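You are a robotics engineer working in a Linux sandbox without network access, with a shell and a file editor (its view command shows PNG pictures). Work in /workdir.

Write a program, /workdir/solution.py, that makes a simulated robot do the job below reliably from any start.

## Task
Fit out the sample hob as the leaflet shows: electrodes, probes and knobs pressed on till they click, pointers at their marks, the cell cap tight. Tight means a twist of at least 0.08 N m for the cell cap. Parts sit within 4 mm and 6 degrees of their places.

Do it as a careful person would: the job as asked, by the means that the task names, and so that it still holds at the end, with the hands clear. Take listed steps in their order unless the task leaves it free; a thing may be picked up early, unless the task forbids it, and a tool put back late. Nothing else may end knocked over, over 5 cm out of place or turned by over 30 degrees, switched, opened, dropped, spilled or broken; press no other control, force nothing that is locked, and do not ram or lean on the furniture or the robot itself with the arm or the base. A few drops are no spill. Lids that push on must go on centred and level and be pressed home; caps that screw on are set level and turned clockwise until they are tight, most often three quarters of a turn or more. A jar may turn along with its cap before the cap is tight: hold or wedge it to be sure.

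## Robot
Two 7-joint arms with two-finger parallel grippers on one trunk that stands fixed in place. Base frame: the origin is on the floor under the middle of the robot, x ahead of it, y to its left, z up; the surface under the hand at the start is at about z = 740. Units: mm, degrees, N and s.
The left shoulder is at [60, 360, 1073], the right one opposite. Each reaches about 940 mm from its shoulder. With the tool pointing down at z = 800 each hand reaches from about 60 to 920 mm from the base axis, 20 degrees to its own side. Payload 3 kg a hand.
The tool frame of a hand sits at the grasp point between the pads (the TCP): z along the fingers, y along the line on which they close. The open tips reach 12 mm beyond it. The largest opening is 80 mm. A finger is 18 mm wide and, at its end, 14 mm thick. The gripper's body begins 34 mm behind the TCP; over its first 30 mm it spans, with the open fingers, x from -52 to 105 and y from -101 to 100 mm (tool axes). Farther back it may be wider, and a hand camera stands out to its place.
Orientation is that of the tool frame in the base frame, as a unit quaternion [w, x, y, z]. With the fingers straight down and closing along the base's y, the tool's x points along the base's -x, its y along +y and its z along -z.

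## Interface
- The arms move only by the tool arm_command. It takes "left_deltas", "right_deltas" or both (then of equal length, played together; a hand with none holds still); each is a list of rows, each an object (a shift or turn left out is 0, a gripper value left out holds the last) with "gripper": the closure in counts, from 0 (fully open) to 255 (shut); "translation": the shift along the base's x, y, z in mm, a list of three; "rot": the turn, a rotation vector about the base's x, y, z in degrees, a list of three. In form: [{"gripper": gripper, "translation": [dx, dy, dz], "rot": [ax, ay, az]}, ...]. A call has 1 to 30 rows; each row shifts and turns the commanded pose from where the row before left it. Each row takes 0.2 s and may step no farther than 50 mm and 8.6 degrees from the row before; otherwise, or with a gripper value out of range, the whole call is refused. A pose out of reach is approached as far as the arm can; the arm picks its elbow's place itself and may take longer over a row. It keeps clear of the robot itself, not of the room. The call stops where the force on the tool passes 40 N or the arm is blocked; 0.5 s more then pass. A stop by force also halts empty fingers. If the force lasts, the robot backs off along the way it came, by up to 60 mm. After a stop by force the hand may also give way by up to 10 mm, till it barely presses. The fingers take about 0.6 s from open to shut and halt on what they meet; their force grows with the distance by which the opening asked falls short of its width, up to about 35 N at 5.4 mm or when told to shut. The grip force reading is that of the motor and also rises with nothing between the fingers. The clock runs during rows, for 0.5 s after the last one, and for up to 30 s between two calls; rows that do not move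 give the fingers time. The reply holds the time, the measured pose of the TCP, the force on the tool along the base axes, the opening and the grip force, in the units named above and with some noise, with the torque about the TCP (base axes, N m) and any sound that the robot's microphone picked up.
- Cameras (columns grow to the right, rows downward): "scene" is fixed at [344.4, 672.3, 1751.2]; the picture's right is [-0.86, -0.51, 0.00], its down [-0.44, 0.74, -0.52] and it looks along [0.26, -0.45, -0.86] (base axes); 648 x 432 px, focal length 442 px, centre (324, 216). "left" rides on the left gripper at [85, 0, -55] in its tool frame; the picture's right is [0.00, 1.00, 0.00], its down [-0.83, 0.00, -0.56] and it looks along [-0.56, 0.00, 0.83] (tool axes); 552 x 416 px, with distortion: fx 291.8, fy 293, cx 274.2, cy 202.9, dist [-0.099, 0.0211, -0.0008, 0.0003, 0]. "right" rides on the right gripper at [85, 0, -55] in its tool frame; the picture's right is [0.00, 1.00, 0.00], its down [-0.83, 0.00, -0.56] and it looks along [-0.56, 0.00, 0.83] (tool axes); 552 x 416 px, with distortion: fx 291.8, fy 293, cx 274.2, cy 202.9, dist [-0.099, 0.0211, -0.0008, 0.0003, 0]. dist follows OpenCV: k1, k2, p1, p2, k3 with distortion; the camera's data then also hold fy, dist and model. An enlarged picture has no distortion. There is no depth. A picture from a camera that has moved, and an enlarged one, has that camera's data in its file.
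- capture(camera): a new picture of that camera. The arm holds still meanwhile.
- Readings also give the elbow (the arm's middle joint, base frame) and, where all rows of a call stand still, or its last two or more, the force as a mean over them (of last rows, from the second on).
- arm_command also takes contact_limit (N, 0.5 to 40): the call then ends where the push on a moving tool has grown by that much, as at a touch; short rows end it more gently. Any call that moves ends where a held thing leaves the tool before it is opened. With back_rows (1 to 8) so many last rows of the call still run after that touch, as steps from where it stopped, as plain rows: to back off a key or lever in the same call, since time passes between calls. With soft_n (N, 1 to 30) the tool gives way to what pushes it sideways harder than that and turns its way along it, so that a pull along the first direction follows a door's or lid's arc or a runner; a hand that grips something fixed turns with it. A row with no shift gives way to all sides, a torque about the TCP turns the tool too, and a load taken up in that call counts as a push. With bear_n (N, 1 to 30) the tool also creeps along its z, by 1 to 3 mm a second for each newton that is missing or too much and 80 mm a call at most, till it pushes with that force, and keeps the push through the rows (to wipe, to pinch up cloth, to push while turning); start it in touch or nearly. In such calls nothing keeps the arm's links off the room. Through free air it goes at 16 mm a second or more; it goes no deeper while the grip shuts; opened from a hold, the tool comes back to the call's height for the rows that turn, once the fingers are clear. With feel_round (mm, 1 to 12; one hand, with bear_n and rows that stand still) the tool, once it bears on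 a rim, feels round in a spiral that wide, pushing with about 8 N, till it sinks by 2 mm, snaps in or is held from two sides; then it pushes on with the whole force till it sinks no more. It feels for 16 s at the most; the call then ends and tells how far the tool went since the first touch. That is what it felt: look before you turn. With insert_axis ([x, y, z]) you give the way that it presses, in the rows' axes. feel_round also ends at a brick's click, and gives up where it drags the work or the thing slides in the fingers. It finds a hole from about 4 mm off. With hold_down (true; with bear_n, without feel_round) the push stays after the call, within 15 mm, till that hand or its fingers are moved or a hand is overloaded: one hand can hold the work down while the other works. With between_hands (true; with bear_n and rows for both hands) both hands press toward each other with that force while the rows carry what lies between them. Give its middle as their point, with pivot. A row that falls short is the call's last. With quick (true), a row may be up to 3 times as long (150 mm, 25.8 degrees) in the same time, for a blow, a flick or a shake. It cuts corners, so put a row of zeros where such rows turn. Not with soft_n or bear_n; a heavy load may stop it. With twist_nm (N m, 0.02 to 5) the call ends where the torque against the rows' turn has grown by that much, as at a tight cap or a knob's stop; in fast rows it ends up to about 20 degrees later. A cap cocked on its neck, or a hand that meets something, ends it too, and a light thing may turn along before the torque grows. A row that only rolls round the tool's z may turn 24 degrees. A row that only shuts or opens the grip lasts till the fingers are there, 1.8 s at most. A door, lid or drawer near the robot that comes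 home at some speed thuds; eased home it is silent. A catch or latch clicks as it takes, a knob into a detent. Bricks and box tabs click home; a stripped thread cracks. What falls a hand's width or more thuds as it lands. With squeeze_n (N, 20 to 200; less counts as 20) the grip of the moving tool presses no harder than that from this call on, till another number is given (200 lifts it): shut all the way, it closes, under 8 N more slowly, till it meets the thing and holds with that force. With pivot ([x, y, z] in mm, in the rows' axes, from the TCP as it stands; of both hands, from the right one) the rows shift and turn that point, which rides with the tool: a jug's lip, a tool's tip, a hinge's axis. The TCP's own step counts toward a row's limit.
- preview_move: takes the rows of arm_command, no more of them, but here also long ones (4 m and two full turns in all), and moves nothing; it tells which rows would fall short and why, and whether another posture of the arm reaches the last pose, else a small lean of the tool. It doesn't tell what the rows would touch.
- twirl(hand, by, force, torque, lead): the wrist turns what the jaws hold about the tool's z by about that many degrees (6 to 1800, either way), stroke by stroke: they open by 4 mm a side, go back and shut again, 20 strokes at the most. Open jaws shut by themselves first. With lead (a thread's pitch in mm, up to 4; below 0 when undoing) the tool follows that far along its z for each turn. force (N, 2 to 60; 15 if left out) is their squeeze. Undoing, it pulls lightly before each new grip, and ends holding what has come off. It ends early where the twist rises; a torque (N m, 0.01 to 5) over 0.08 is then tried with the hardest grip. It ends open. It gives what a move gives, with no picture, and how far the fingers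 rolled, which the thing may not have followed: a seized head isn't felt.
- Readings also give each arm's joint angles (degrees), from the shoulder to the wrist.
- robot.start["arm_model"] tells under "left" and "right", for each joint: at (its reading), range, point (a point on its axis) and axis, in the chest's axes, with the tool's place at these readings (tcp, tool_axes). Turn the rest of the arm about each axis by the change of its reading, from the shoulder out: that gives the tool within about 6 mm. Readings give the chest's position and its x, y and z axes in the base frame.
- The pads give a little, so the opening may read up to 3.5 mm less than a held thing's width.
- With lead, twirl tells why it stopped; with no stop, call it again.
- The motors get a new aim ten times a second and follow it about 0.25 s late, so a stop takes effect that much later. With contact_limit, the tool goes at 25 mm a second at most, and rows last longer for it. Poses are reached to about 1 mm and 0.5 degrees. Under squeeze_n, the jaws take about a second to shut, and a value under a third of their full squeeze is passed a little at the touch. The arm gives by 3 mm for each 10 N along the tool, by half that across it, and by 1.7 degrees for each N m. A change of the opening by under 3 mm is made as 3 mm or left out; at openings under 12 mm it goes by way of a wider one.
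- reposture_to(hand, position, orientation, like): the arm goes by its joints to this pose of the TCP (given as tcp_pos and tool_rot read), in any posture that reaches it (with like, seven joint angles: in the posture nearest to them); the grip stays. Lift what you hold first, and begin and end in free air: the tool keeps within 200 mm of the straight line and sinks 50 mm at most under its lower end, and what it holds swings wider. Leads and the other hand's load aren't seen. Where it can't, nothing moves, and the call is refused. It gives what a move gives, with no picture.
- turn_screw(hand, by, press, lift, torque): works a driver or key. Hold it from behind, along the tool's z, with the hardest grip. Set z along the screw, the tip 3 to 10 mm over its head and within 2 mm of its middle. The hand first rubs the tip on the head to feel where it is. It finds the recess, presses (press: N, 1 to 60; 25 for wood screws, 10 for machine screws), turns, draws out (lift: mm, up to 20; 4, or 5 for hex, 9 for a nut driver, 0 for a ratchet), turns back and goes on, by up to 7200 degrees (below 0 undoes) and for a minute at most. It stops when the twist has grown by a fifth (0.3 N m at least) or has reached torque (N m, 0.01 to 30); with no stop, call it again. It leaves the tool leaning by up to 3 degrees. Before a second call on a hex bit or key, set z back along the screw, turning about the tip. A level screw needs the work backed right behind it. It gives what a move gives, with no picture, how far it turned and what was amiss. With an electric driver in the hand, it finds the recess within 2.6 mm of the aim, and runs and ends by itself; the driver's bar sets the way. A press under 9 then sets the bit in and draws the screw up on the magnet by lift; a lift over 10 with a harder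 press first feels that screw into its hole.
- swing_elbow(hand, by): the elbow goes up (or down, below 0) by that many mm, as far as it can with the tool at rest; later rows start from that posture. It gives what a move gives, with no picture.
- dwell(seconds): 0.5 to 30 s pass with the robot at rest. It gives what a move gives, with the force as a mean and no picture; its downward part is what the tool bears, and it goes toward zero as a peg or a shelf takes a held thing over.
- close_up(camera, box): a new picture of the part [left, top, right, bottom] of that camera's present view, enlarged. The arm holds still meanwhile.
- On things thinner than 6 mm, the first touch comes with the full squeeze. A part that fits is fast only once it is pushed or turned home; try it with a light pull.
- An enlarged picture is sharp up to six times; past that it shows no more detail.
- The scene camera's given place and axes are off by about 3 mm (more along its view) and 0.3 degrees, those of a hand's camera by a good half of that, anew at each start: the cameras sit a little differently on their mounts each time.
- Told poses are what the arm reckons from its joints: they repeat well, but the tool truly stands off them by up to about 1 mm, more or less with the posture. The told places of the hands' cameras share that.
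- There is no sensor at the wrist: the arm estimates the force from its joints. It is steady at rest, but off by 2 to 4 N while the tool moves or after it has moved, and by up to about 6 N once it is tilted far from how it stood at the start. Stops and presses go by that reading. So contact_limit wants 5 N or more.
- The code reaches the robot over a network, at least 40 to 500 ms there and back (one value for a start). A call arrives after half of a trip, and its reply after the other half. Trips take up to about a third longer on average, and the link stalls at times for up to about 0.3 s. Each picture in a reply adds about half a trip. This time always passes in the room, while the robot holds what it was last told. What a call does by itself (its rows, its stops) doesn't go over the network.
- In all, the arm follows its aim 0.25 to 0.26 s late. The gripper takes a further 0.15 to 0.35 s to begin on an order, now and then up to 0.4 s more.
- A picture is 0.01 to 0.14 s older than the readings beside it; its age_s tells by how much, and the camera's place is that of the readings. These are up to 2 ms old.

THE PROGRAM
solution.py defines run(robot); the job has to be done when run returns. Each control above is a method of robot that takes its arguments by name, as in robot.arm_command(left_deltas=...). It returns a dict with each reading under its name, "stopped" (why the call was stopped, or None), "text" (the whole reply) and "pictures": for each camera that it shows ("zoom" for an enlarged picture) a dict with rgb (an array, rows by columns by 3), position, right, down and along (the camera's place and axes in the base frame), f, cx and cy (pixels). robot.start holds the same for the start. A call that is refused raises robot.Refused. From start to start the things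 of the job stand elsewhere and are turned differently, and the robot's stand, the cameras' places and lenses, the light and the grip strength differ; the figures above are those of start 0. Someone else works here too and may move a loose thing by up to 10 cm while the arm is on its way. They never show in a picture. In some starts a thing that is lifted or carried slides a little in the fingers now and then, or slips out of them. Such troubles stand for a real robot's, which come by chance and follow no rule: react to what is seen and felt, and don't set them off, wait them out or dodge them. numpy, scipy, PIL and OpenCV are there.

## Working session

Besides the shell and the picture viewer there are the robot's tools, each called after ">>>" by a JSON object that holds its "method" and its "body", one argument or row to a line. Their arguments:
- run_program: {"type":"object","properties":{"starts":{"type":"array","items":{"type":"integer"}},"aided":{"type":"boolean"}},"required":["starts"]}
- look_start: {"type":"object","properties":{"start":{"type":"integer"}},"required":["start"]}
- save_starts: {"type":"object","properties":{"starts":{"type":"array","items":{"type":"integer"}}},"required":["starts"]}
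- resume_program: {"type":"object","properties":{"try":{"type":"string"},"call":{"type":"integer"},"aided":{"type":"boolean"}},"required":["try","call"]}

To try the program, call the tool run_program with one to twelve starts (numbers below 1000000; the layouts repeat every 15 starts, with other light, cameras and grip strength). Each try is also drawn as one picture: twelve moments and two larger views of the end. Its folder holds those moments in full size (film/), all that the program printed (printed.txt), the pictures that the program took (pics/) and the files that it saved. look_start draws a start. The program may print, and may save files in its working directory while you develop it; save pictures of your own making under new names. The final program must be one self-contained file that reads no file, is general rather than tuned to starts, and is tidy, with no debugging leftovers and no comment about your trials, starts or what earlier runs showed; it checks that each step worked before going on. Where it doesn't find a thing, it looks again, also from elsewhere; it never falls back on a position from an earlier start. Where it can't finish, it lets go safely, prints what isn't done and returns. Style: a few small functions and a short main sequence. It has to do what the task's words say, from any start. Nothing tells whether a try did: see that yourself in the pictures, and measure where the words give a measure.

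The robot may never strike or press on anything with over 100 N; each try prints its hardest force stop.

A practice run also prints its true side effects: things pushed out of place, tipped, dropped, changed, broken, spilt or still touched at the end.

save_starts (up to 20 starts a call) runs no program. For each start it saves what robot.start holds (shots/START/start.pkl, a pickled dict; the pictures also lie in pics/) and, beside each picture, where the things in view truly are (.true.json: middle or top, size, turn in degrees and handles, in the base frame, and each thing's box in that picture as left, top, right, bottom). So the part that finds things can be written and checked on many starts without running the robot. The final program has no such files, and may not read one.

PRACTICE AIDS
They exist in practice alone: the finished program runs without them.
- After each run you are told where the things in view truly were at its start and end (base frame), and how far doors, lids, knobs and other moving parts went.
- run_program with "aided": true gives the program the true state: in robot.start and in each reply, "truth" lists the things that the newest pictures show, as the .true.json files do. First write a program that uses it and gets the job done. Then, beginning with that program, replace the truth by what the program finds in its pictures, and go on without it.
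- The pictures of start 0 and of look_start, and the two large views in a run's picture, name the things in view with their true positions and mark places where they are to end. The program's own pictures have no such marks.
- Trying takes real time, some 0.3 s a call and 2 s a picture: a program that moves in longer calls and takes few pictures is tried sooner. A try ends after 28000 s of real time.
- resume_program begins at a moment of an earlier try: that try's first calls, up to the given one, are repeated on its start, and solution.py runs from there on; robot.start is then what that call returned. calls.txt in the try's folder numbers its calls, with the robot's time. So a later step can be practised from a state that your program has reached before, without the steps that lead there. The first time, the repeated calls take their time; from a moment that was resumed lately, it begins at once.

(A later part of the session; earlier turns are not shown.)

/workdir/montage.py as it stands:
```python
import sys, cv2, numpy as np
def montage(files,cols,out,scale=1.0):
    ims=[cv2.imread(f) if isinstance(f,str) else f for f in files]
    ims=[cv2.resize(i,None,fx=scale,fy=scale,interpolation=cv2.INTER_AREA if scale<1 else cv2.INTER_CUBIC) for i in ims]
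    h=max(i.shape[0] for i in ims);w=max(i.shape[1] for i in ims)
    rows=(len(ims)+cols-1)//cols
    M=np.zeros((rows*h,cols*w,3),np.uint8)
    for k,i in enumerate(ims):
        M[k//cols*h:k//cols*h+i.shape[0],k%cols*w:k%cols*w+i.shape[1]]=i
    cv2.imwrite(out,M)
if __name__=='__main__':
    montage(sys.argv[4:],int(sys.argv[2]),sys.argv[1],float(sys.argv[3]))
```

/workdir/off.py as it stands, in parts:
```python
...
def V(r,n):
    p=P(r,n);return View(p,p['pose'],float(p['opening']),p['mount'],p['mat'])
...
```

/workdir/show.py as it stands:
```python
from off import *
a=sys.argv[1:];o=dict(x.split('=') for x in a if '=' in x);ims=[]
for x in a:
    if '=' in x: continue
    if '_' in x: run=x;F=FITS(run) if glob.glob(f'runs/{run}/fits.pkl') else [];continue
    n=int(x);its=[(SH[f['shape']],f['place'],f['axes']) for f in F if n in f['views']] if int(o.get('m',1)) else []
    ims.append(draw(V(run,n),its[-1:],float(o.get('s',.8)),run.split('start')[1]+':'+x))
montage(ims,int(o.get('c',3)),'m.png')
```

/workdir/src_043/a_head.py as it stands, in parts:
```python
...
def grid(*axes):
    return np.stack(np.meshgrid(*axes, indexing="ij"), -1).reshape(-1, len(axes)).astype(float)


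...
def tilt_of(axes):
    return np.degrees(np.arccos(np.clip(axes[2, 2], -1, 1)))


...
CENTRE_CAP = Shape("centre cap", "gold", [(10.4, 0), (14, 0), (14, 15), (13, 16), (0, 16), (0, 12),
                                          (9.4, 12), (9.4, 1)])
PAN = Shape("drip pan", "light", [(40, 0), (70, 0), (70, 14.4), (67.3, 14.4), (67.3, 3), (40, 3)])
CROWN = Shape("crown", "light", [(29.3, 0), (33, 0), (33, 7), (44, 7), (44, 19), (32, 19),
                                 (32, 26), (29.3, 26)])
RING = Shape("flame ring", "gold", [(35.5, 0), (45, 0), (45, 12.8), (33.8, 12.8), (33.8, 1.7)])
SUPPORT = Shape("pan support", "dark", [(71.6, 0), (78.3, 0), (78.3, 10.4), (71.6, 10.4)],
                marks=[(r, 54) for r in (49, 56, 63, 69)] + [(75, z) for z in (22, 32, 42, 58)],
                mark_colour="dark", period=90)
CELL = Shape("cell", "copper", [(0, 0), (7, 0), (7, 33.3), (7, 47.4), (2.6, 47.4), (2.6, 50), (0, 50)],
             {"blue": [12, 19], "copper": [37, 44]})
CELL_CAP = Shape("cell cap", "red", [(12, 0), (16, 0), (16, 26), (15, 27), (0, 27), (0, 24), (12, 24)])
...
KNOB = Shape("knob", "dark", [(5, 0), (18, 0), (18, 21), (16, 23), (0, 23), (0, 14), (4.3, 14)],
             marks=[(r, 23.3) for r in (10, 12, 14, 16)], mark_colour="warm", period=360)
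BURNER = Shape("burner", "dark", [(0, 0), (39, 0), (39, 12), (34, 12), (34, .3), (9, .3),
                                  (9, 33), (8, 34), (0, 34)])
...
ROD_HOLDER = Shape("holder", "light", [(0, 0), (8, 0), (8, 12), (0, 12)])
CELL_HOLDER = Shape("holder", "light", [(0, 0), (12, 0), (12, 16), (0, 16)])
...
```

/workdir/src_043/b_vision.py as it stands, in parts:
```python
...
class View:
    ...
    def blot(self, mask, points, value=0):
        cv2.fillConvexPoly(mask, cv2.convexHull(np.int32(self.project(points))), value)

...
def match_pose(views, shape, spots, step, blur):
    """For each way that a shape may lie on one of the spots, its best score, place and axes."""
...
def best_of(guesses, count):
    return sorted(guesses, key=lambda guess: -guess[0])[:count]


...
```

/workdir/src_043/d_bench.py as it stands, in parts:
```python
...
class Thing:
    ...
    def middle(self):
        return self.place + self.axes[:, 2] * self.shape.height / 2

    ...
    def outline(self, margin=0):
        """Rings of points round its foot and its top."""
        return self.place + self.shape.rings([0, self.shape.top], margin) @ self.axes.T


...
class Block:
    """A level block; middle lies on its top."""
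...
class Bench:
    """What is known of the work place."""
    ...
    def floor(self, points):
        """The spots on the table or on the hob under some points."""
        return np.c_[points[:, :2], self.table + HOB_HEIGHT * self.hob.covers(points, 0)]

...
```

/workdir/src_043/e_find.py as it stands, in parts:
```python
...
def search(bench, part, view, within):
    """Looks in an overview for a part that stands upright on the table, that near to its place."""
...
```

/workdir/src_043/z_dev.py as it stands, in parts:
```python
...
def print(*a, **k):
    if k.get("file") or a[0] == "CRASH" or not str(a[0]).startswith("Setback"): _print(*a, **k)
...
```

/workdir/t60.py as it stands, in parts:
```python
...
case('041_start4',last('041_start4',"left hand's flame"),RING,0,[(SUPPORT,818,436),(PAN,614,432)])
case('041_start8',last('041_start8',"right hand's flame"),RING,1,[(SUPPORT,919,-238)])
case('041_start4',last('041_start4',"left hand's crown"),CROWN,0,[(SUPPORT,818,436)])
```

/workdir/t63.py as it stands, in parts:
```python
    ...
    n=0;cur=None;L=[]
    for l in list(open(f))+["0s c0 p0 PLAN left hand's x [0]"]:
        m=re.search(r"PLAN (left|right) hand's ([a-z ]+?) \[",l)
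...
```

```bash
cd /workdir && sq() { sed -E "s/left hand's /l./g; s/right hand's /r./g; s/  +/ /g; s/\[ /[/g; s/ \]/]/g; s/^[0-9]+s //" | cut -c1-112; }; awk '{c=substr($2,2)+0} c>=166 && c<=385' runs/044_start178/log.txt | grep -v -E " FIT | FLIP " | sq | awk '!/EXAM/ || $NF>0.25' | head -70; echo ....; awk '{c=substr($2,2)+0} c>=500 && c<=720' runs/044_start178/log.txt | grep -v -E " FIT | FLIP " | sq | awk '!/EXAM/ || $NF>0.25' | head -70
```

```text
c167 p38 LOC l.crown [-1.3 -1. 0.] 0.97
c167 p38 PLAN l.crown [870. 607.2 740.] 8.47 [869.5 607.1 774.8 -165. 24.1 6.5] 80 left
c171 p39 HELD l.crown [0.2 -0.5 -0.5] [-0.1 -0. -0.] 0.85 open 64.8 31.7
c173 p39 ! stopped in row 13 (left hand): the held thing left the tool; the commanded pose is now the measured o
c173 p39 SETBACK l.crown stopped in row 13 (left hand): the held thing left the tool; the commanded pose is now 
c174 p39 FELL l.crown [809.6 221.8 856.]
c185 p42 EXAM l.crown [809.6 221.8 811.2] [813.2 222.2 799.6] 1.91 0.33
c191 p45 EXAM l.crown [971.6 302.8 785.8] [975. 296.8 782.] 74.34 0.27
c195 p47 EXAM l.crown [983.6 206.8 785.8] [1021.5 216.8 782.3] 93.33 0.36
c203 p51 EXAM l.crown [869.6 149.8 843.8] [874.6 188. 842.1] 91.84 0.34
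c209 p54 EXAM l.crown [778. 307. 842.2] [796.7 288.8 859.8] 89.92 0.26
c227 p63 EXAM l.crown [736. 313. 838.5] [762.4 291.7 818.3] 88.0 0.33
c249 p74 EXAM l.crown [598. 160. 784.2] [583.7 163.9 785.4] 96.0 0.41
c249 p74 SETBACK l.crown no room or reach for gripping the l.crown
c261 p77 EXAM l.crown [596.6 163.9 784.1] [583.1 161.1 782.7] 95.86 0.41
c267 p80 EXAM l.crown [580. 46.9 784.2] [582.1 58.8 780.] 90.06 0.37
c271 p82 EXAM l.crown [580. 172.9 784.2] [582.8 164.5 784.6] 91.84 0.39
c275 p84 EXAM l.crown [580. 100.9 784.2] [582.4 108.1 782.9] 91.82 0.37
c303 p98 EXAM l.crown [733. 313. 838.5] [757.2 290.4 870.4] 87.79 0.35
c307 p100 EXAM l.crown [805. 379. 769.] [806.9 370.5 751.1] 18.2 0.85
c307 p100 PLAN l.crown [806.9 370.5 751.1] 19.33 [808. 381.1 783.5 -11.8 11.5 -21.2] 80 left
c310 p100 SETBACK l.crown the fingers didn't close on the l.crown
c316 p100 UNTWIST [140.7 -61.2 -135.4 84. -23.2 39.9 -10.4]
c324 p103 EXAM l.crown [807.6 374.4 763.5] [797.9 361.8 753.6] 1.56 0.88
c324 p103 PLAN l.crown [797.9 361.8 753.6] 23.02 [798.2 362.6 785.8 -90. -0.5 -1.5] 71 left
c328 p104 HELD l.crown [0.1 -0.4 0.1] [-0.1 0.3 0.] 0.81 open 65.0 32.2
c331 p105 HELD l.crown [-6.4 -0.4 -0.6] [0.1 -17.9 0.] 0.85 open 65.0 31.8
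c333 p105 DOWN l.crown 4.77 entry 33.0 [-0.3 -1.4 4.8 0.1 -0.1 0.3] [-0.3 -0.2 -0.9]
c335 p106 HELD l.crown [0.4 -0.2 0.4] [-0.1 1.9 -0.] 0.78 open 65.0 32.3
c337 p106 DOWN l.crown 5.09 entry 33.0 [0.2 -1.3 5.1 -0. -0.4 -0.] [-0.3 -1.2 -0.1]
c339 p107 HELD l.crown [1.6 -0.1 0.9] [-0.1 5.3 -0.] 0.78 open 65.0 31.8
c341 p107 DOWN l.crown 6.17 entry 33.0 [0.2 -0.3 6.2 -0.1 -0. -0.1] [0.8 -0.5 -1.5]
c343 p108 HELD l.crown [2. -0.2 0.2] [-0.2 5.7 -0.] 0.78 open 65.0 31.8
c345 p108 DOWN l.crown 0.42 entry 33.0 [-0.6 -0.1 0.4 -0. 0.1 -0.1] [2.7 -1.8 -0.9]
c349 p109 SEAT l.crown [-0.6 -1.5 0.] 0.73 [-0.6 -1.1 0.9] 0.09 0.73 0
c352 p110 LOC r.crown [1.3 0.2 0.] 0.91
c352 p110 PLAN r.crown [850.5 -415.7 740.] 5.25 [849.6 -415.4 774.1 165. 14.5 -3.9] 80 right
c356 p111 HELD r.crown [-0.1 0. -0.4] [-0.5 -0.1 -0.1] 0.86 open 64.3 31.7
c359 p112 HELD r.crown [0.1 -0.3 0.1] [-0.4 0.1 -0.1] 0.81 open 64.3 32.1
c361 p112 DOWN r.crown 7.44 entry 33.0 [0.6 0.5 7.4 0.1 0. 0.2] [-0.4 -2.6 -1.5]
c363 p113 HELD r.crown [-0.3 0.1 -0.4] [-0.6 -1.1 -0.2] 0.81 open 64.3 31.7
c365 p113 DOWN r.crown 7.54 entry 33.0 [-0.4 1. 7.5 0.1 0.2 -0.] [1. -2.5 -0.4]
c367 p114 HELD r.crown [-0.4 -0.3 -0.4] [-0.2 -0.5 -0.1] 0.79 open 64.3 32.2
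c369 p114 DOWN r.crown 7.15 entry 33.0 [0.9 -0.3 7.2 -0.3 0.1 0.1] [0.1 -3. -0.7]
c371 p115 HELD r.crown [-2. -0.1 2.5] [-0.4 -2.6 -0.1] 0.79 open 64.2 31.2
c373 p115 DOWN r.crown 6.99 entry 33.0 [0.1 -0.8 7. -0.3 -0.1 -0.3] [0.9 -3.3 -2.2]
c375 p116 HELD r.crown [-0.5 -0. 0.9] [-0.5 -0.8 -0.2] 0.8 open 64.0 30.4
c377 p116 DOWN r.crown 1.69 entry 33.0 [0.1 -0.3 1.7 0.3 -0.2 -0.1] [-0.1 -2.9 0.]
c381 p117 SEAT r.crown [-0.9 -1.3 0.] 0.88 [-0.8 -1.4 0.8] 0.17 0.88 0
c383 p118 LOC r.flame ring [2.4 0.5 0.] 0.96
c383 p118 PLAN r.flame ring [706.9 -379.4 740.] 20.92 [696.7 -417.5 757.8 165. 0. 0.] 23 right
....
c501 p145 LOC l.knob seal [2. -2.1 0.] 0.84
c501 p145 PLAN l.knob seal [581.8 565.4 740.2] 1.5 [581.8 565.4 753.5 -135. 0. 0.] 58 left
c505 p146 HELD l.knob seal [-0.8 -0.3 -1.] [0. 0.8 0.] 0.89 open 38.9 9.7
c508 p147 HELD l.knob seal [0.5 -0.4 0.6] [0.1 0.1 -0.] 0.81 open 38.7 9.4
c510 p147 DOWN l.knob seal 21.0 entry 21.0 [-0.4 -0.2 21. -0.2 -0.1 -0.2] [0.9 0. 1.8]
c512 p148 HELD l.knob seal [-0.1 -0.4 -0.1] [0.1 -0.1 -0.] 0.8 open 38.7 9.8
c514 p148 DOWN l.knob seal 21.11 entry 21.0 [0.2 -0.1 21.1 0.3 0. 0.2] [1.4 -1.2 1.1]
c516 p149 HELD l.knob seal [-0.1 -0.5 -0.2] [-0.2 -0.1 0.] 0.8 open 38.7 9.5
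c518 p149 DOWN l.knob seal 21.17 entry 21.0 [0.1 0. 21.2 0.3 0.1 -0.] [0.5 0.2 0.1]
c520 p150 HELD l.knob seal [0.3 -0.1 0.3] [-0.2 0.3 0.] 0.81 open 38.7 9.8
c522 p150 DOWN l.knob seal 20.33 entry 21.0 [0.1 -0.8 20.3 -0.2 0.1 -0.4] [0.6 -0.3 0.1]
c524 p151 HELD l.knob seal [-0.1 -0.2 -0.2] [-0.1 -0.2 0.] 0.8 open 38.7 9.4
c526 p151 DOWN l.knob seal 20.91 entry 21.0 [-0.6 0.3 20.9 -0.1 0.1 -0.] [0.9 -0.2 0.]
c528 p152 HELD l.knob seal [0. -0.4 0.] [-0.1 -0. 0.] 0.8 open 38.7 9.5
c530 p152 DOWN l.knob seal 21.0 entry 21.0 [-0.5 -0.2 21. 0.4 -0.3 0.] [0.3 0. -0.1]
c530 p152 SETBACK l.knob seal the l.knob seal doesn't go in
c532 p152 ASIDE l.knob seal [590. 570. 740.2] 0.34 -> 0 0.0 [589.9 570.6 752.9 -44.6 0.4 -0.5]
c541 p153 LOC l.knob seal [-0.2 0.1 0.] 0.85
c541 p153 PLAN l.knob seal [589.8 570.1 740.2] 0.01 [589.8 570.1 753.5 -45. 0. 0.] 58 left
c545 p154 HELD l.knob seal [-0.3 -0.3 -0.4] [0.1 0.9 -0.] 0.9 open 38.9 9.8
c548 p155 HELD l.knob seal [0. -0.2 0.] [0.3 -0.1 -0.] 0.79 open 38.7 9.7
c550 p155 DOWN l.knob seal 18.6 entry 21.0 [-0.1 -2.5 18.6 -0.1 0. -0.] [1.2 -3.6 -3.2]
c552 p156 HELD l.knob seal [0.1 -0.2 -0.3] [0. 0.4 -0.] 0.63 open 40.2 14.1
c554 p156 DOWN l.knob seal 21.15 entry 21.0 [0.3 -0.1 21.1 -0. 0.1 -0.1] [-0.7 -0.8 1.4]
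c556 p157 HELD l.knob seal [0. -0.3 0.] [0.1 -0.1 0.] 0.61 open 40.2 14.3
c558 p157 DOWN l.knob seal 21.32 entry 21.0 [0.7 -0.6 21.3 -0.1 0.3 0.4] [1.4 -0.2 -1.4]
c560 p158 HELD l.knob seal [0.1 -0.1 -0.3] [0.2 0. -0.] 0.64 open 40.2 13.4
c562 p158 DOWN l.knob seal 19.67 entry 21.0 [-0.2 -0.8 19.7 -0.1 -0.1 -0.1] [2.4 -0.2 0.3]
c564 p159 HELD l.knob seal [0.7 -0.2 -0.3] [0.2 0.1 -0.] 0.61 open 40.2 13.8
c566 p159 DOWN l.knob seal 22.16 entry 21.0 [0.2 0.1 22.2 -0.1 -0.2 -0.2] [0.5 0.1 -0.6]
c568 p160 HELD l.knob seal [-0.1 -0.2 -0.1] [0.2 -0.1 -0.] 0.6 open 40.2 13.4
c570 p160 DOWN l.knob seal 12.64 entry 21.0 [0.5 -1.1 12.6 0.4 0. 0.2] [0.3 -2. -2.1]
c574 p161 SEAT l.knob seal [0.2 -2.9 -0.] 0.8 [0. -2.7 0.5] 0.17 0.79 0
c578 p163 EXAM l.knob seal [684.7 175.6 801.2] [684.2 173.5 799.5] 0.17 0.71
c581 p164 LOC r.knob seal [3.8 1.3 0.] 0.86
c581 p164 PLAN r.knob seal [562.9 -402.7 740.] 0.0 [562.9 -402.7 753.3 45. 0. 0.] 58 right
c585 p165 HELD r.knob seal [-0.3 0. -0.4] [-0.5 0.2 -0.] 0.86 open 40.6 15.7
c588 p166 HELD r.knob seal [0.1 -0.1 0.1] [-0.5 0.1 -0.] 0.77 open 40.6 16.0
c590 p166 DOWN r.knob seal 19.56 entry 21.0 [0.8 -0.7 19.6 -0. 0.1 -0.1] [0.4 -2.1 -0.9]
c592 p167 HELD r.knob seal [-0. -0. -0.] [-0.6 2.5 0.] 0.8 open 40.6 15.7
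c594 p167 DOWN r.knob seal 12.23 entry 21.0 [0.3 -1.4 12.2 0.1 -0.2 0.3] [1.6 -3.2 -2.]
c598 p168 SEAT r.knob seal [0.8 -2.2 -0.] 0.76 [0.5 -2.4 0.6] 0.06 0.77 0
c602 p170 EXAM r.knob seal [684.1 25.4 800.5] [684. 23.5 799.3] 0.11 0.49
c608 p173 EXAM r.knob seal [733. 172.4 819.6] [749.1 194.9 821.9] 92.76 0.3
c612 p175 EXAM r.knob seal [649. 217.4 762.2] [651.5 211.9 768.5] 81.23 0.47
c616 p177 EXAM r.knob seal [649. 67.4 762.2] [653.6 37.2 771.6] 80.09 0.51
c620 p179 EXAM r.knob seal [649. 235.4 762.2] [640.1 227.7 773.8] 97.96 0.4
c630 p184 EXAM r.knob seal [763. 136. 815.8] [785.2 155.4 826.3] 78.68 0.32
c634 p186 EXAM r.knob seal [604. 157. 762.2] [603.1 150.4 763.9] 95.77 0.4
c638 p188 EXAM r.knob seal [799. -101. 820.2] [807.8 -106.8 852.4] 81.54 0.46
c644 p191 EXAM r.knob seal [763. -110. 815.8] [763.9 -110.2 774.1] 56.96 0.47
c644 p191 SETBACK r.knob seal the r.knob seal doesn't sit right
c656 p194 EXAM r.knob seal [650.6 37.2 772.1] [654.4 36.4 792.7] 79.38 0.58
c662 p197 SETBACK r.knob seal no room or reach for gripping the r.knob seal
c674 p200 EXAM r.knob seal [651.4 36.4 793.3] [654. 25. 791.] 78.97 0.56
c680 p203 EXAM r.knob seal [727. 12.4 819.6] [751.2 5.6 826.3] 81.06 0.26
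c688 p207 SETBACK r.knob seal no room or reach for gripping the r.knob seal
c700 p210 EXAM r.knob seal [651.1 25. 791.5] [651.4 25.7 778.8] 79.6 0.57
c714 p217 EXAM r.knob seal [604. 163. 762.2] [602.9 181.6 758.5] 96.22 0.42
c714 p217 PLAN r.knob seal [651.4 25.7 778.8] 64.53 [640.1 25.7 784.8 0. 15. 0.] 52.81 right
c716 p217 SETBACK r.knob seal the fingers met something above the r.knob seal
```

```bash
cd /workdir && python show.py 044_start178 40 43 99 100 101 103 c=3 s=.72; grep -E "^[0-9]+s c(30[7-9]|31[0-5]) " runs/044_start178/moves.txt | cut -c1-220 | head; head -3 runs/044_start178/moves.txt | cut -c1-200
```

```text
1 2 arm_com left 7  [619.5 560.5 980.3] [ 0.5 -0.7  0.9] 80.0 0.0 [-12  14  -8 115   2  52 -22] 
2 9 arm_com right 29  [ 623.1 -290.2 1118.2] [-0.2 -1.8 -0.1] 80.0 0.1 [  13  -11   -6  137  -14   21 -162] 
4 16 arm_com left 28  [ 622.5  490.5 1117.5] [ 0.  -0.6  0.2] 80.0 0.1 [  -8   -9   -5  134   17   23 -204] 
```

View /workdir/m.png

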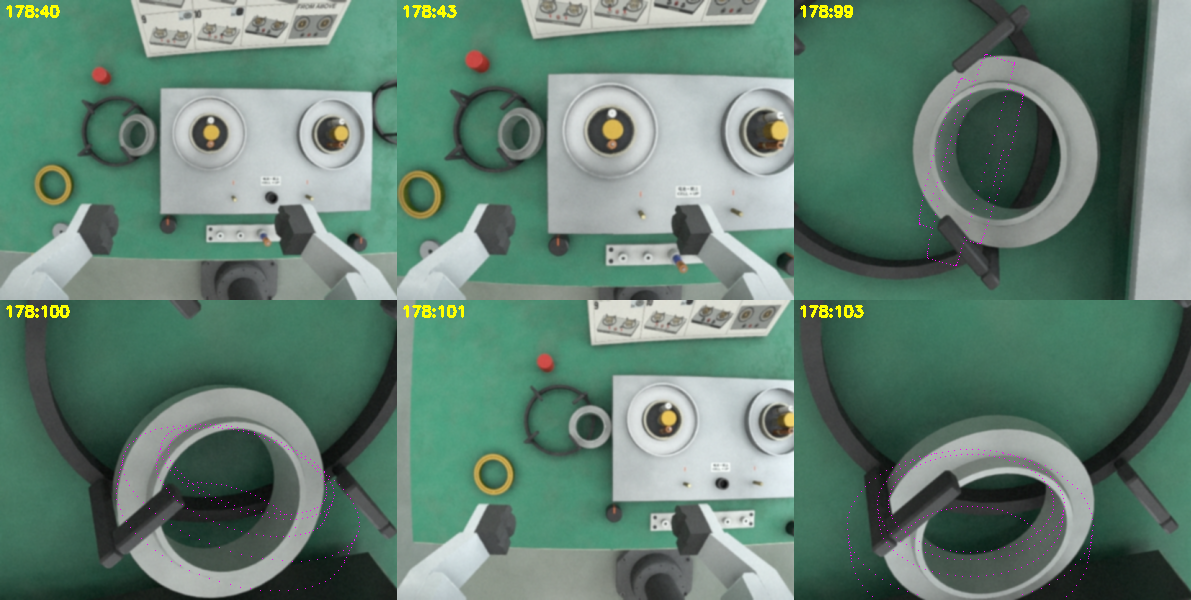

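```bash
cd /workdir && awk '$1>=306 && $1<=316' runs/044_start178/moves.txt | cut -c1-110; awk '$1>=325 && $1<=330' runs/044_start178/moves.txt | cut -c1-110; cat src/z_dev.py | sed -n 1,46p | cut -c1-200; cat res.sh x_drop.py | head -30
```

```text
306 1294 arm_com left 15  [766.7 428.9 895.8] [ 1.  -0.5 -1.3] 80.0 0.1 [ 137  -44 -137   99  -44   38  -68] 
308 1309 arm_com left 13  [807.3 380.2 828.2] [-0.3 -0.4  1.4] 80.0 0.0 [ 143  -60 -138   84  -18   39  -13] 
309 1312 arm_com left 5 6 [807.4 381.5 783.7] [1.  0.1 3. ] 80.0 0.0 [ 143  -66 -138   82  -23   37  -12] 
310 1314 arm_com left 1  [809.7 395.5 786.9] [ 2.5 19.1  2.4] 4.5 32.0 [ 142  -65 -138   82  -24   37  -12] 
311 1315 arm_com left 3  [809.6 395.4 786.9] [ 2.4 18.8  2.2] 4.5 32.4 [ 142  -65 -138   82  -24   37  -12] 
312 1317 arm_com left 1  [809.5 396.2 786.8] [ 0.9 -1.   0.4] 16.6 0.1 [ 142  -65 -138   82  -24   37  -12] 
313 1318 arm_com left 3  [807.5 382.  828.5] [ 1.6 -0.9  0.5] 16.6 0.1 [ 141  -61 -135   84  -23   40  -10] 
314 1320 arm_com right 3  [ 620.1 -359.6 1009.6] [ 0.5 -2.5 -0.9] 80.0 0.0 [   1    6   -1  120    0   54 -165
315 1321 arm_com right 1  [ 620.1 -359.6 1009.6] [ 0.5 -2.6 -0.9] 80.0 0.1 [   1    6   -1  120    0   54 -165
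316 1322 arm_com right 1  [ 620.  -359.7 1024.4] [ 1.6 -2.5 -1.8] 80.0 0.1 [   1    5   -1  120    0   56 -165
325 1368 arm_com left 4  [797.7 362.6 820.1] [-0.5 -1.3 -0.7] 70.7 0.1 [ -9  53  11  76  -9  52 -86] 
326 1371 arm_com left 4 6 [798.  363.2 785.7] [ 1.7 -0.3  2. ] 70.7 0.0 [ -8  56  11  75 -10  50 -86] 
327 1373 arm_com left 1  [798.  363.3 785.7] [ 1.2 -0.1  1.8] 65.0 32.2 [ -8  56  11  75 -10  50 -86] 
329 1375 arm_com left 2  [798.2 363.6 804. ] [-0.9 -1.4 -2.8] 65.0 32.0 [ -9  54  11  76 -10  51 -86] 
330 1378 arm_com left 9  [810.4 222.  883.9] [ 1.5  0.3 -0.9] 65.0 31.8 [  2  53  13  67 -11  62 -75] 


import pickle, re, traceback
np.set_printoptions(precision=1, suppress=True, linewidth=200)
LOG = open("log.txt", "w"); CALLS = open("moves.txt", "w"); STATE = {"n": 0, "reply": None}
def note(*a):
    t = STATE.get("t", 0)
    print(f"{t:.0f}s c{STATE.get('c',0)} p{STATE['n']}", *[round(float(x), 2) if isinstance(x, (float, np.floating)) else x for x in a], file=LOG, flush=True)
class Spy:
    def __init__(s, robot): s.r = robot; s.start = robot.start; s.Refused = robot.Refused
    def __getattr__(s, name):
        def call(**k):
            r = getattr(s.r, name)(**k); STATE["reply"] = r; STATE["t"] = r.get("time_s", STATE.get("t", 0)); STATE["c"] = STATE.get("c", 0) + 1
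            side = k.get("hand") or ("left" if "left_deltas" in k else "right")
            if "time_s" in r and name not in ("capture", "close_up"): print(STATE["c"], round(r["time_s"]), name[:7], side, len(k.get(side + "_deltas", [])), k.get("contact_limit", ""), *[np.array(r[f
            for l in r["text"].split("\n") if "time_s" in r else ():
                if l.strip() and not re.match(r"(time_s|left_|right_|chest|left joints|right joints)", l) and "as much as was asked" not in l and "stops so far" not in l and "it sank and bears" not in
            return r
        return call
_init = View.__init__
def _view(s, picture, pose, opening, mount, mat=None):
    _init(s, picture, pose, opening, mount, mat); STATE["n"] += 1; s.n = STATE["n"]
    pickle.dump(dict(picture, pose=pose, opening=opening, mount=mount, mat=s.mat, truth=STATE["reply"].get("truth")), open(f"v{s.n}.pkl", "wb"))
View.__init__ = _view
_fit = fit_shape
FITS = []
def fit_shape(views, shape, place, axes, freedom, *a, **k):
    f = _fit(views, shape, place, axes, freedom, *a, **k)
    FITS.append(dict(views=[v.n for v in views], shape=shape.name, guess=np.mean(place,0), freedom=freedom, place=f.place, axes=f.axes, mount=f.mount, q=f.quality))
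    pickle.dump(FITS, open("fits.pkl", "wb"))
    if shape.name in ("burner", "neck", "shaft") and freedom[2] == 0: note("FIT", shape.name, f.place, f.mount.round(2).tolist(), f.quality)
    return f
_print = print
def print(*a, **k):
    if k.get("file") or a[0] == "CRASH" or not str(a[0]).startswith("Setback"): _print(*a, **k)
#EXP
_run = run
def run(robot):
    spy = Spy(robot)
    if "truth" in robot.start: spy.close_up(camera="scene", box=[0, 0, 30, 20])
    try: _run(spy)
    except Exception: note(traceback.format_exc()); print("CRASH")
    finally:
        if "truth" in robot.start:
            for box in ([0, 0, 648, 432],):
                note("END", [(t["name"], t["centre"], t["yaw"], t["tilt"]) for t in STATE["reply"].get("truth", [])])
for d in runs/$1_*; do echo "${d##*start}: $(grep RESULT $d/log.txt | sed -E "s/.*RESULT //; s/(left|right) hand's /\1./g; s/left/l/g; s/right/r/g" | tr '\n' ';')"; done
def run(robot):
    bench = survey(robot)
    rng = np.random.default_rng(int(abs(bench.arms[1].reading("tcp_pos")[1]) * 10 + bench.parts(KNOB)[0].place[0] * 10))
    names = {'flame probe':'flame probe','electrode':'burner electrode','centre cap':'centre cap','drip pan':'drip pan','crown':'burner crown','flame ring':'flame ring','pan support':'pan support','cell':'igniter cell','cell cap':'cell cap','knob seal':'knob seal','knob':'pointer knob'}
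    order = [p for s in (KNOB, CENTRE_CAP, PROBE, ELECTRODE, CELL, SEAL, RING) for p in bench.parts(s)]
    for part in sorted(order, key=lambda p: p.arm.side):
        arm = part.arm
        try:
            pick_up(bench, part, approach(bench, part, part.seat))
            plan = plan_release(arm.load, part.seat, part.shape.period, bench.relief(part), arm.pose)
            play, k = arm.play, int(rng.integers(0, 5))
            def cut(rows, **g):
                rows = rows[:k + 3]; rows[k]["gripper"] = round(255 * (1 - (arm.opening + 14) / 80)); return play(rows, **g)
            arm.play = cut
            try: travel(bench, arm, raised(plan.pose, 55))
            except Setback as e: note("cut", e)
            arm.play = play
            place = arm.load.at(arm.pose).place; arm.load = None
            arm.rise(45)
            spot = np.r_[(place[:2] + part.place[:2]) / 2, 750]
            travel(bench, arm, camera_pose(spot, 330, bearing(spot - arm.shoulder), 30, 180), rest=2, opening=80)
            arm.look()
            T = [t for t in STATE["reply"]["truth"] if t["name"] == names[part.shape.name]]
            t = min(T, key=lambda t: np.linalg.norm(t["centre"] - spot)) if T else None
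            note("DROP", part, k, part.place, place, t and (t["centre"], t["tilt"]))
            if t and t["centre"][2] > 700:
                c = np.array(t["centre"]); part.place = c - [0, 0, part.shape.height / 2]
                for spin, tilt in ((180, 25), (90, 15)):
                    travel(bench, arm, camera_pose(c, 200, bearing(c - arm.shoulder), tilt, -arm.sign * spin), rest=2)
```

```bash
cd /workdir && cat > t64.py <<'E'
import glob,re,collections,numpy as np
R=collections.defaultdict(list); F=collections.defaultdict(list)
for f in sorted(glob.glob('runs/0[234][0-9]_start*/log.txt')):
    if int(f[5:8])<27: continue
    for l in open(f):
        m=re.search(r"p(\d+) EXAM (left|right) hand's ([a-z ]+?) \[(.*?)\] \[(.*?)\] ([0-9.]+) ([0-9.]+)",l)
        if m and m[3] in ('crown','flame ring','knob seal','drip pan','pan support'): R[m[3]].append((float(m[6]),float(m[7]),f[5:8]+'/'+f[14:-8]+':'+m[1]))
        m=re.search(r"FIT (shaft|neck) .* ([0-9.]+)$",l)
        if m: F[m[1]].append(float(m[2]))
for k,v in R.items():
    st=sorted([a for a in v if a[0]>55 and a[1]>.38],key=lambda a:-a[1])
    print(k,len(v),'steep:',[(round(a[0]),a[1],a[2]) for a in st[:9]])
    print('   level q:',sorted([a[1] for a in v if a[0]<=55 and a[1]>.25]))
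for k,v in F.items(): print(k,len(v),np.sort(v)[:6])
E
python t64.py | cut -c1-520
cat > t65.py <<'E'
from off import *
hob=Block(np.array([775,100,798.]),0,(125,215)); bench=Bench([],hob)
T=[Thing(SUPPORT,np.array([817,428,740.])),Thing(RING,np.array([696,577,740.])),Thing(KNOB,np.array([612,309,740.])),Thing(CELL_CAP,np.array([943,433,740.])),Thing(CROWN,np.array([851,-417,740.])),Thing(CELL,np.array([588,100,744.])),Thing(CELL_HOLDER,np.array([588,100,744.]))]
T+=[Thing(s,np.array([810,y,798.+z])) for y in (222,-22) for s,z in ((PAN,0),(BURNER,0),(CENTRE_CAP,22))]+[Thing(ROD_HOLDER,np.array([588,y,744.])) for y in (5,50,150,195)]
shape=CROWN
for n in (43,):
  for same in (0,1):
    view=V('044_start178',n); x,y=779.6,221.8; t=time.time()
    for thing in T:
        if not same or thing.shape.colour in shape.stripes: view.blot(view.clear,thing.outline(1),.3)
    G=[]
    for corner in grid(np.arange(max(520, x - 210), x + 210, 60), np.arange(y - 270, y + 270, 60)):
        spots = bench.floor(corner + grid(np.arange(0, 60, 3), np.arange(0, 60, 3)))
        G.append(list(match_pose([view], shape, spots, 22.5, 2)))
    for pen in (1,.5,.3):
        found=[best_of([(s*(pen if tilt_of(a)>60 else 1),p,a) for s,p,a in g],1)[0] for g in G]
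        print(n,same,pen,[(round(s,3),Thing(shape,p,a).middle[:2].round().tolist(),round(tilt_of(a))) for s,p,a in best_of(found,4)],round(time.time()-t))
E
python t65.py | sed 's/np.float[0-9]*//g'
```

```text
crown 104 steep: [(58, 0.81, '041/4:149'), (58, 0.78, '041/4:155'), (58, 0.75, '041/4:164'), (58, 0.7, '041/4:158'), (58, 0.67, '041/4:152'), (58, 0.67, '041/4:161'), (96, 0.41, '044/178:74'), (96, 0.41, '044/178:77'), (92, 0.39, '044/178:82')]
   level q: [0.27, 0.33, 0.33, 0.74, 0.75, 0.75, 0.78, 0.81, 0.83, 0.84, 0.85, 0.85, 0.87, 0.87, 0.88, 0.88, 0.89, 0.89, 0.89, 0.89, 0.89, 0.89, 0.9, 0.9, 0.9, 0.92, 0.92, 0.92, 0.92, 0.92, 0.93]
flame ring 67 steep: [(90, 0.8, '041/5:174'), (90, 0.79, '041/5:171'), (90, 0.79, '041/5:177'), (90, 0.77, '041/5:162'), (90, 0.77, '041/5:168'), (90, 0.76, '041/5:165')]
   level q: [0.46, 0.65, 0.67, 0.72, 0.73, 0.75, 0.77, 0.8, 0.8, 0.8, 0.81, 0.81, 0.82, 0.82, 0.83, 0.83, 0.83, 0.84, 0.84, 0.87, 0.87, 0.88, 0.88, 0.89, 0.89, 0.89, 0.9, 0.9, 0.9, 0.9, 0.9, 0.9, 0.92, 0.92, 0.92, 0.92, 0.92, 0.92, 0.92, 0.92, 0.92, 0.93, 0.93, 0.93, 0.93, 0.93, 0.93, 0.93]
knob seal 84 steep: [(79, 0.61, '040/144:94'), (80, 0.59, '044/178:237'), (79, 0.58, '044/178:194'), (80, 0.57, '044/178:210'), (80, 0.57, '044/178:220'), (79, 0.57, '044/178:230'), (79, 0.56, '044/178:200'), (80, 0.51, '044/178:177'), (85, 0.5, '038/130:95')]
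   level q: [0.28, 0.49, 0.63, 0.67, 0.71, 0.72, 0.73, 0.74, 0.74, 0.77, 0.78, 0.78, 0.78, 0.79, 0.79, 0.79, 0.79, 0.79, 0.8, 0.8]
drip pan 43 steep: []
   level q: [0.26, 0.27, 0.27, 0.28, 0.29, 0.3, 0.34, 0.55, 0.59, 0.61, 0.66, 0.71, 0.73, 0.73, 0.73, 0.73, 0.74, 0.74, 0.75, 0.75, 0.75, 0.75, 0.76, 0.76, 0.76, 0.76, 0.76, 0.76, 0.76, 0.76, 0.77, 0.77, 0.78]
pan support 80 steep: []
   level q: [0.39, 0.42, 0.47, 0.48, 0.48, 0.52, 0.53, 0.53, 0.53, 0.54, 0.54, 0.55, 0.56, 0.56, 0.56, 0.56, 0.56, 0.56, 0.56, 0.57, 0.57, 0.57, 0.57, 0.57, 0.57, 0.57, 0.57, 0.58, 0.58, 0.59, 0.59, 0.59, 0.59, 0.59, 0.59, 0.59, 0.59, 0.6, 0.6, 0.6, 0.62, 0.62, 0.63, 0.63, 0.64, 0.64, 0.64, 0.64, 0.65, 0.65, 0.66, 0.66, 0.66, 0.67, 0.78, 0.8, 0.81, 0.81, 0.81, 0.81, 0.82, 0.83, 0.83, 0.84, 0.85, 0.85, 0.86, 0.87, 0.87, 0.87, 0.88]
shaft 408 [0.65 0.66 0.69 0.69 0.7  0.7 ]
neck 204 [0.63 0.64 0.64 0.65 0.65 0.66]
43 0 1 [((0.463), [972.0, 303.0], 68), ((0.46), [984.0, 207.0], 68), ((0.459), [870.0, 228.0], 68), ((0.45), [870.0, 150.0], 68)] 51
43 0 0.5 [((0.433), [807.0, 381.0], 0), ((0.413), [810.0, 381.0], 0), ((0.378), [987.0, 312.0], 45), ((0.343), [804.0, 369.0], 23)] 51
43 0 0.3 [((0.433), [807.0, 381.0], 0), ((0.413), [810.0, 381.0], 0), ((0.378), [987.0, 312.0], 45), ((0.343), [804.0, 369.0], 23)] 51
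43 1 1 [((0.849), [807.0, 372.0], 23), ((0.773), [810.0, 381.0], 0), ((0.662), [807.0, 369.0], 23), ((0.544), [810.0, 369.0], 23)] 48
43 1 0.5 [((0.849), [807.0, 372.0], 23), ((0.773), [810.0, 381.0], 0), ((0.662), [807.0, 369.0], 23), ((0.544), [810.0, 369.0], 23)] 48
43 1 0.3 [((0.849), [807.0, 372.0], 23), ((0.773), [810.0, 381.0], 0), ((0.662), [807.0, 369.0], 23), ((0.544), [810.0, 369.0], 23)] 48
```

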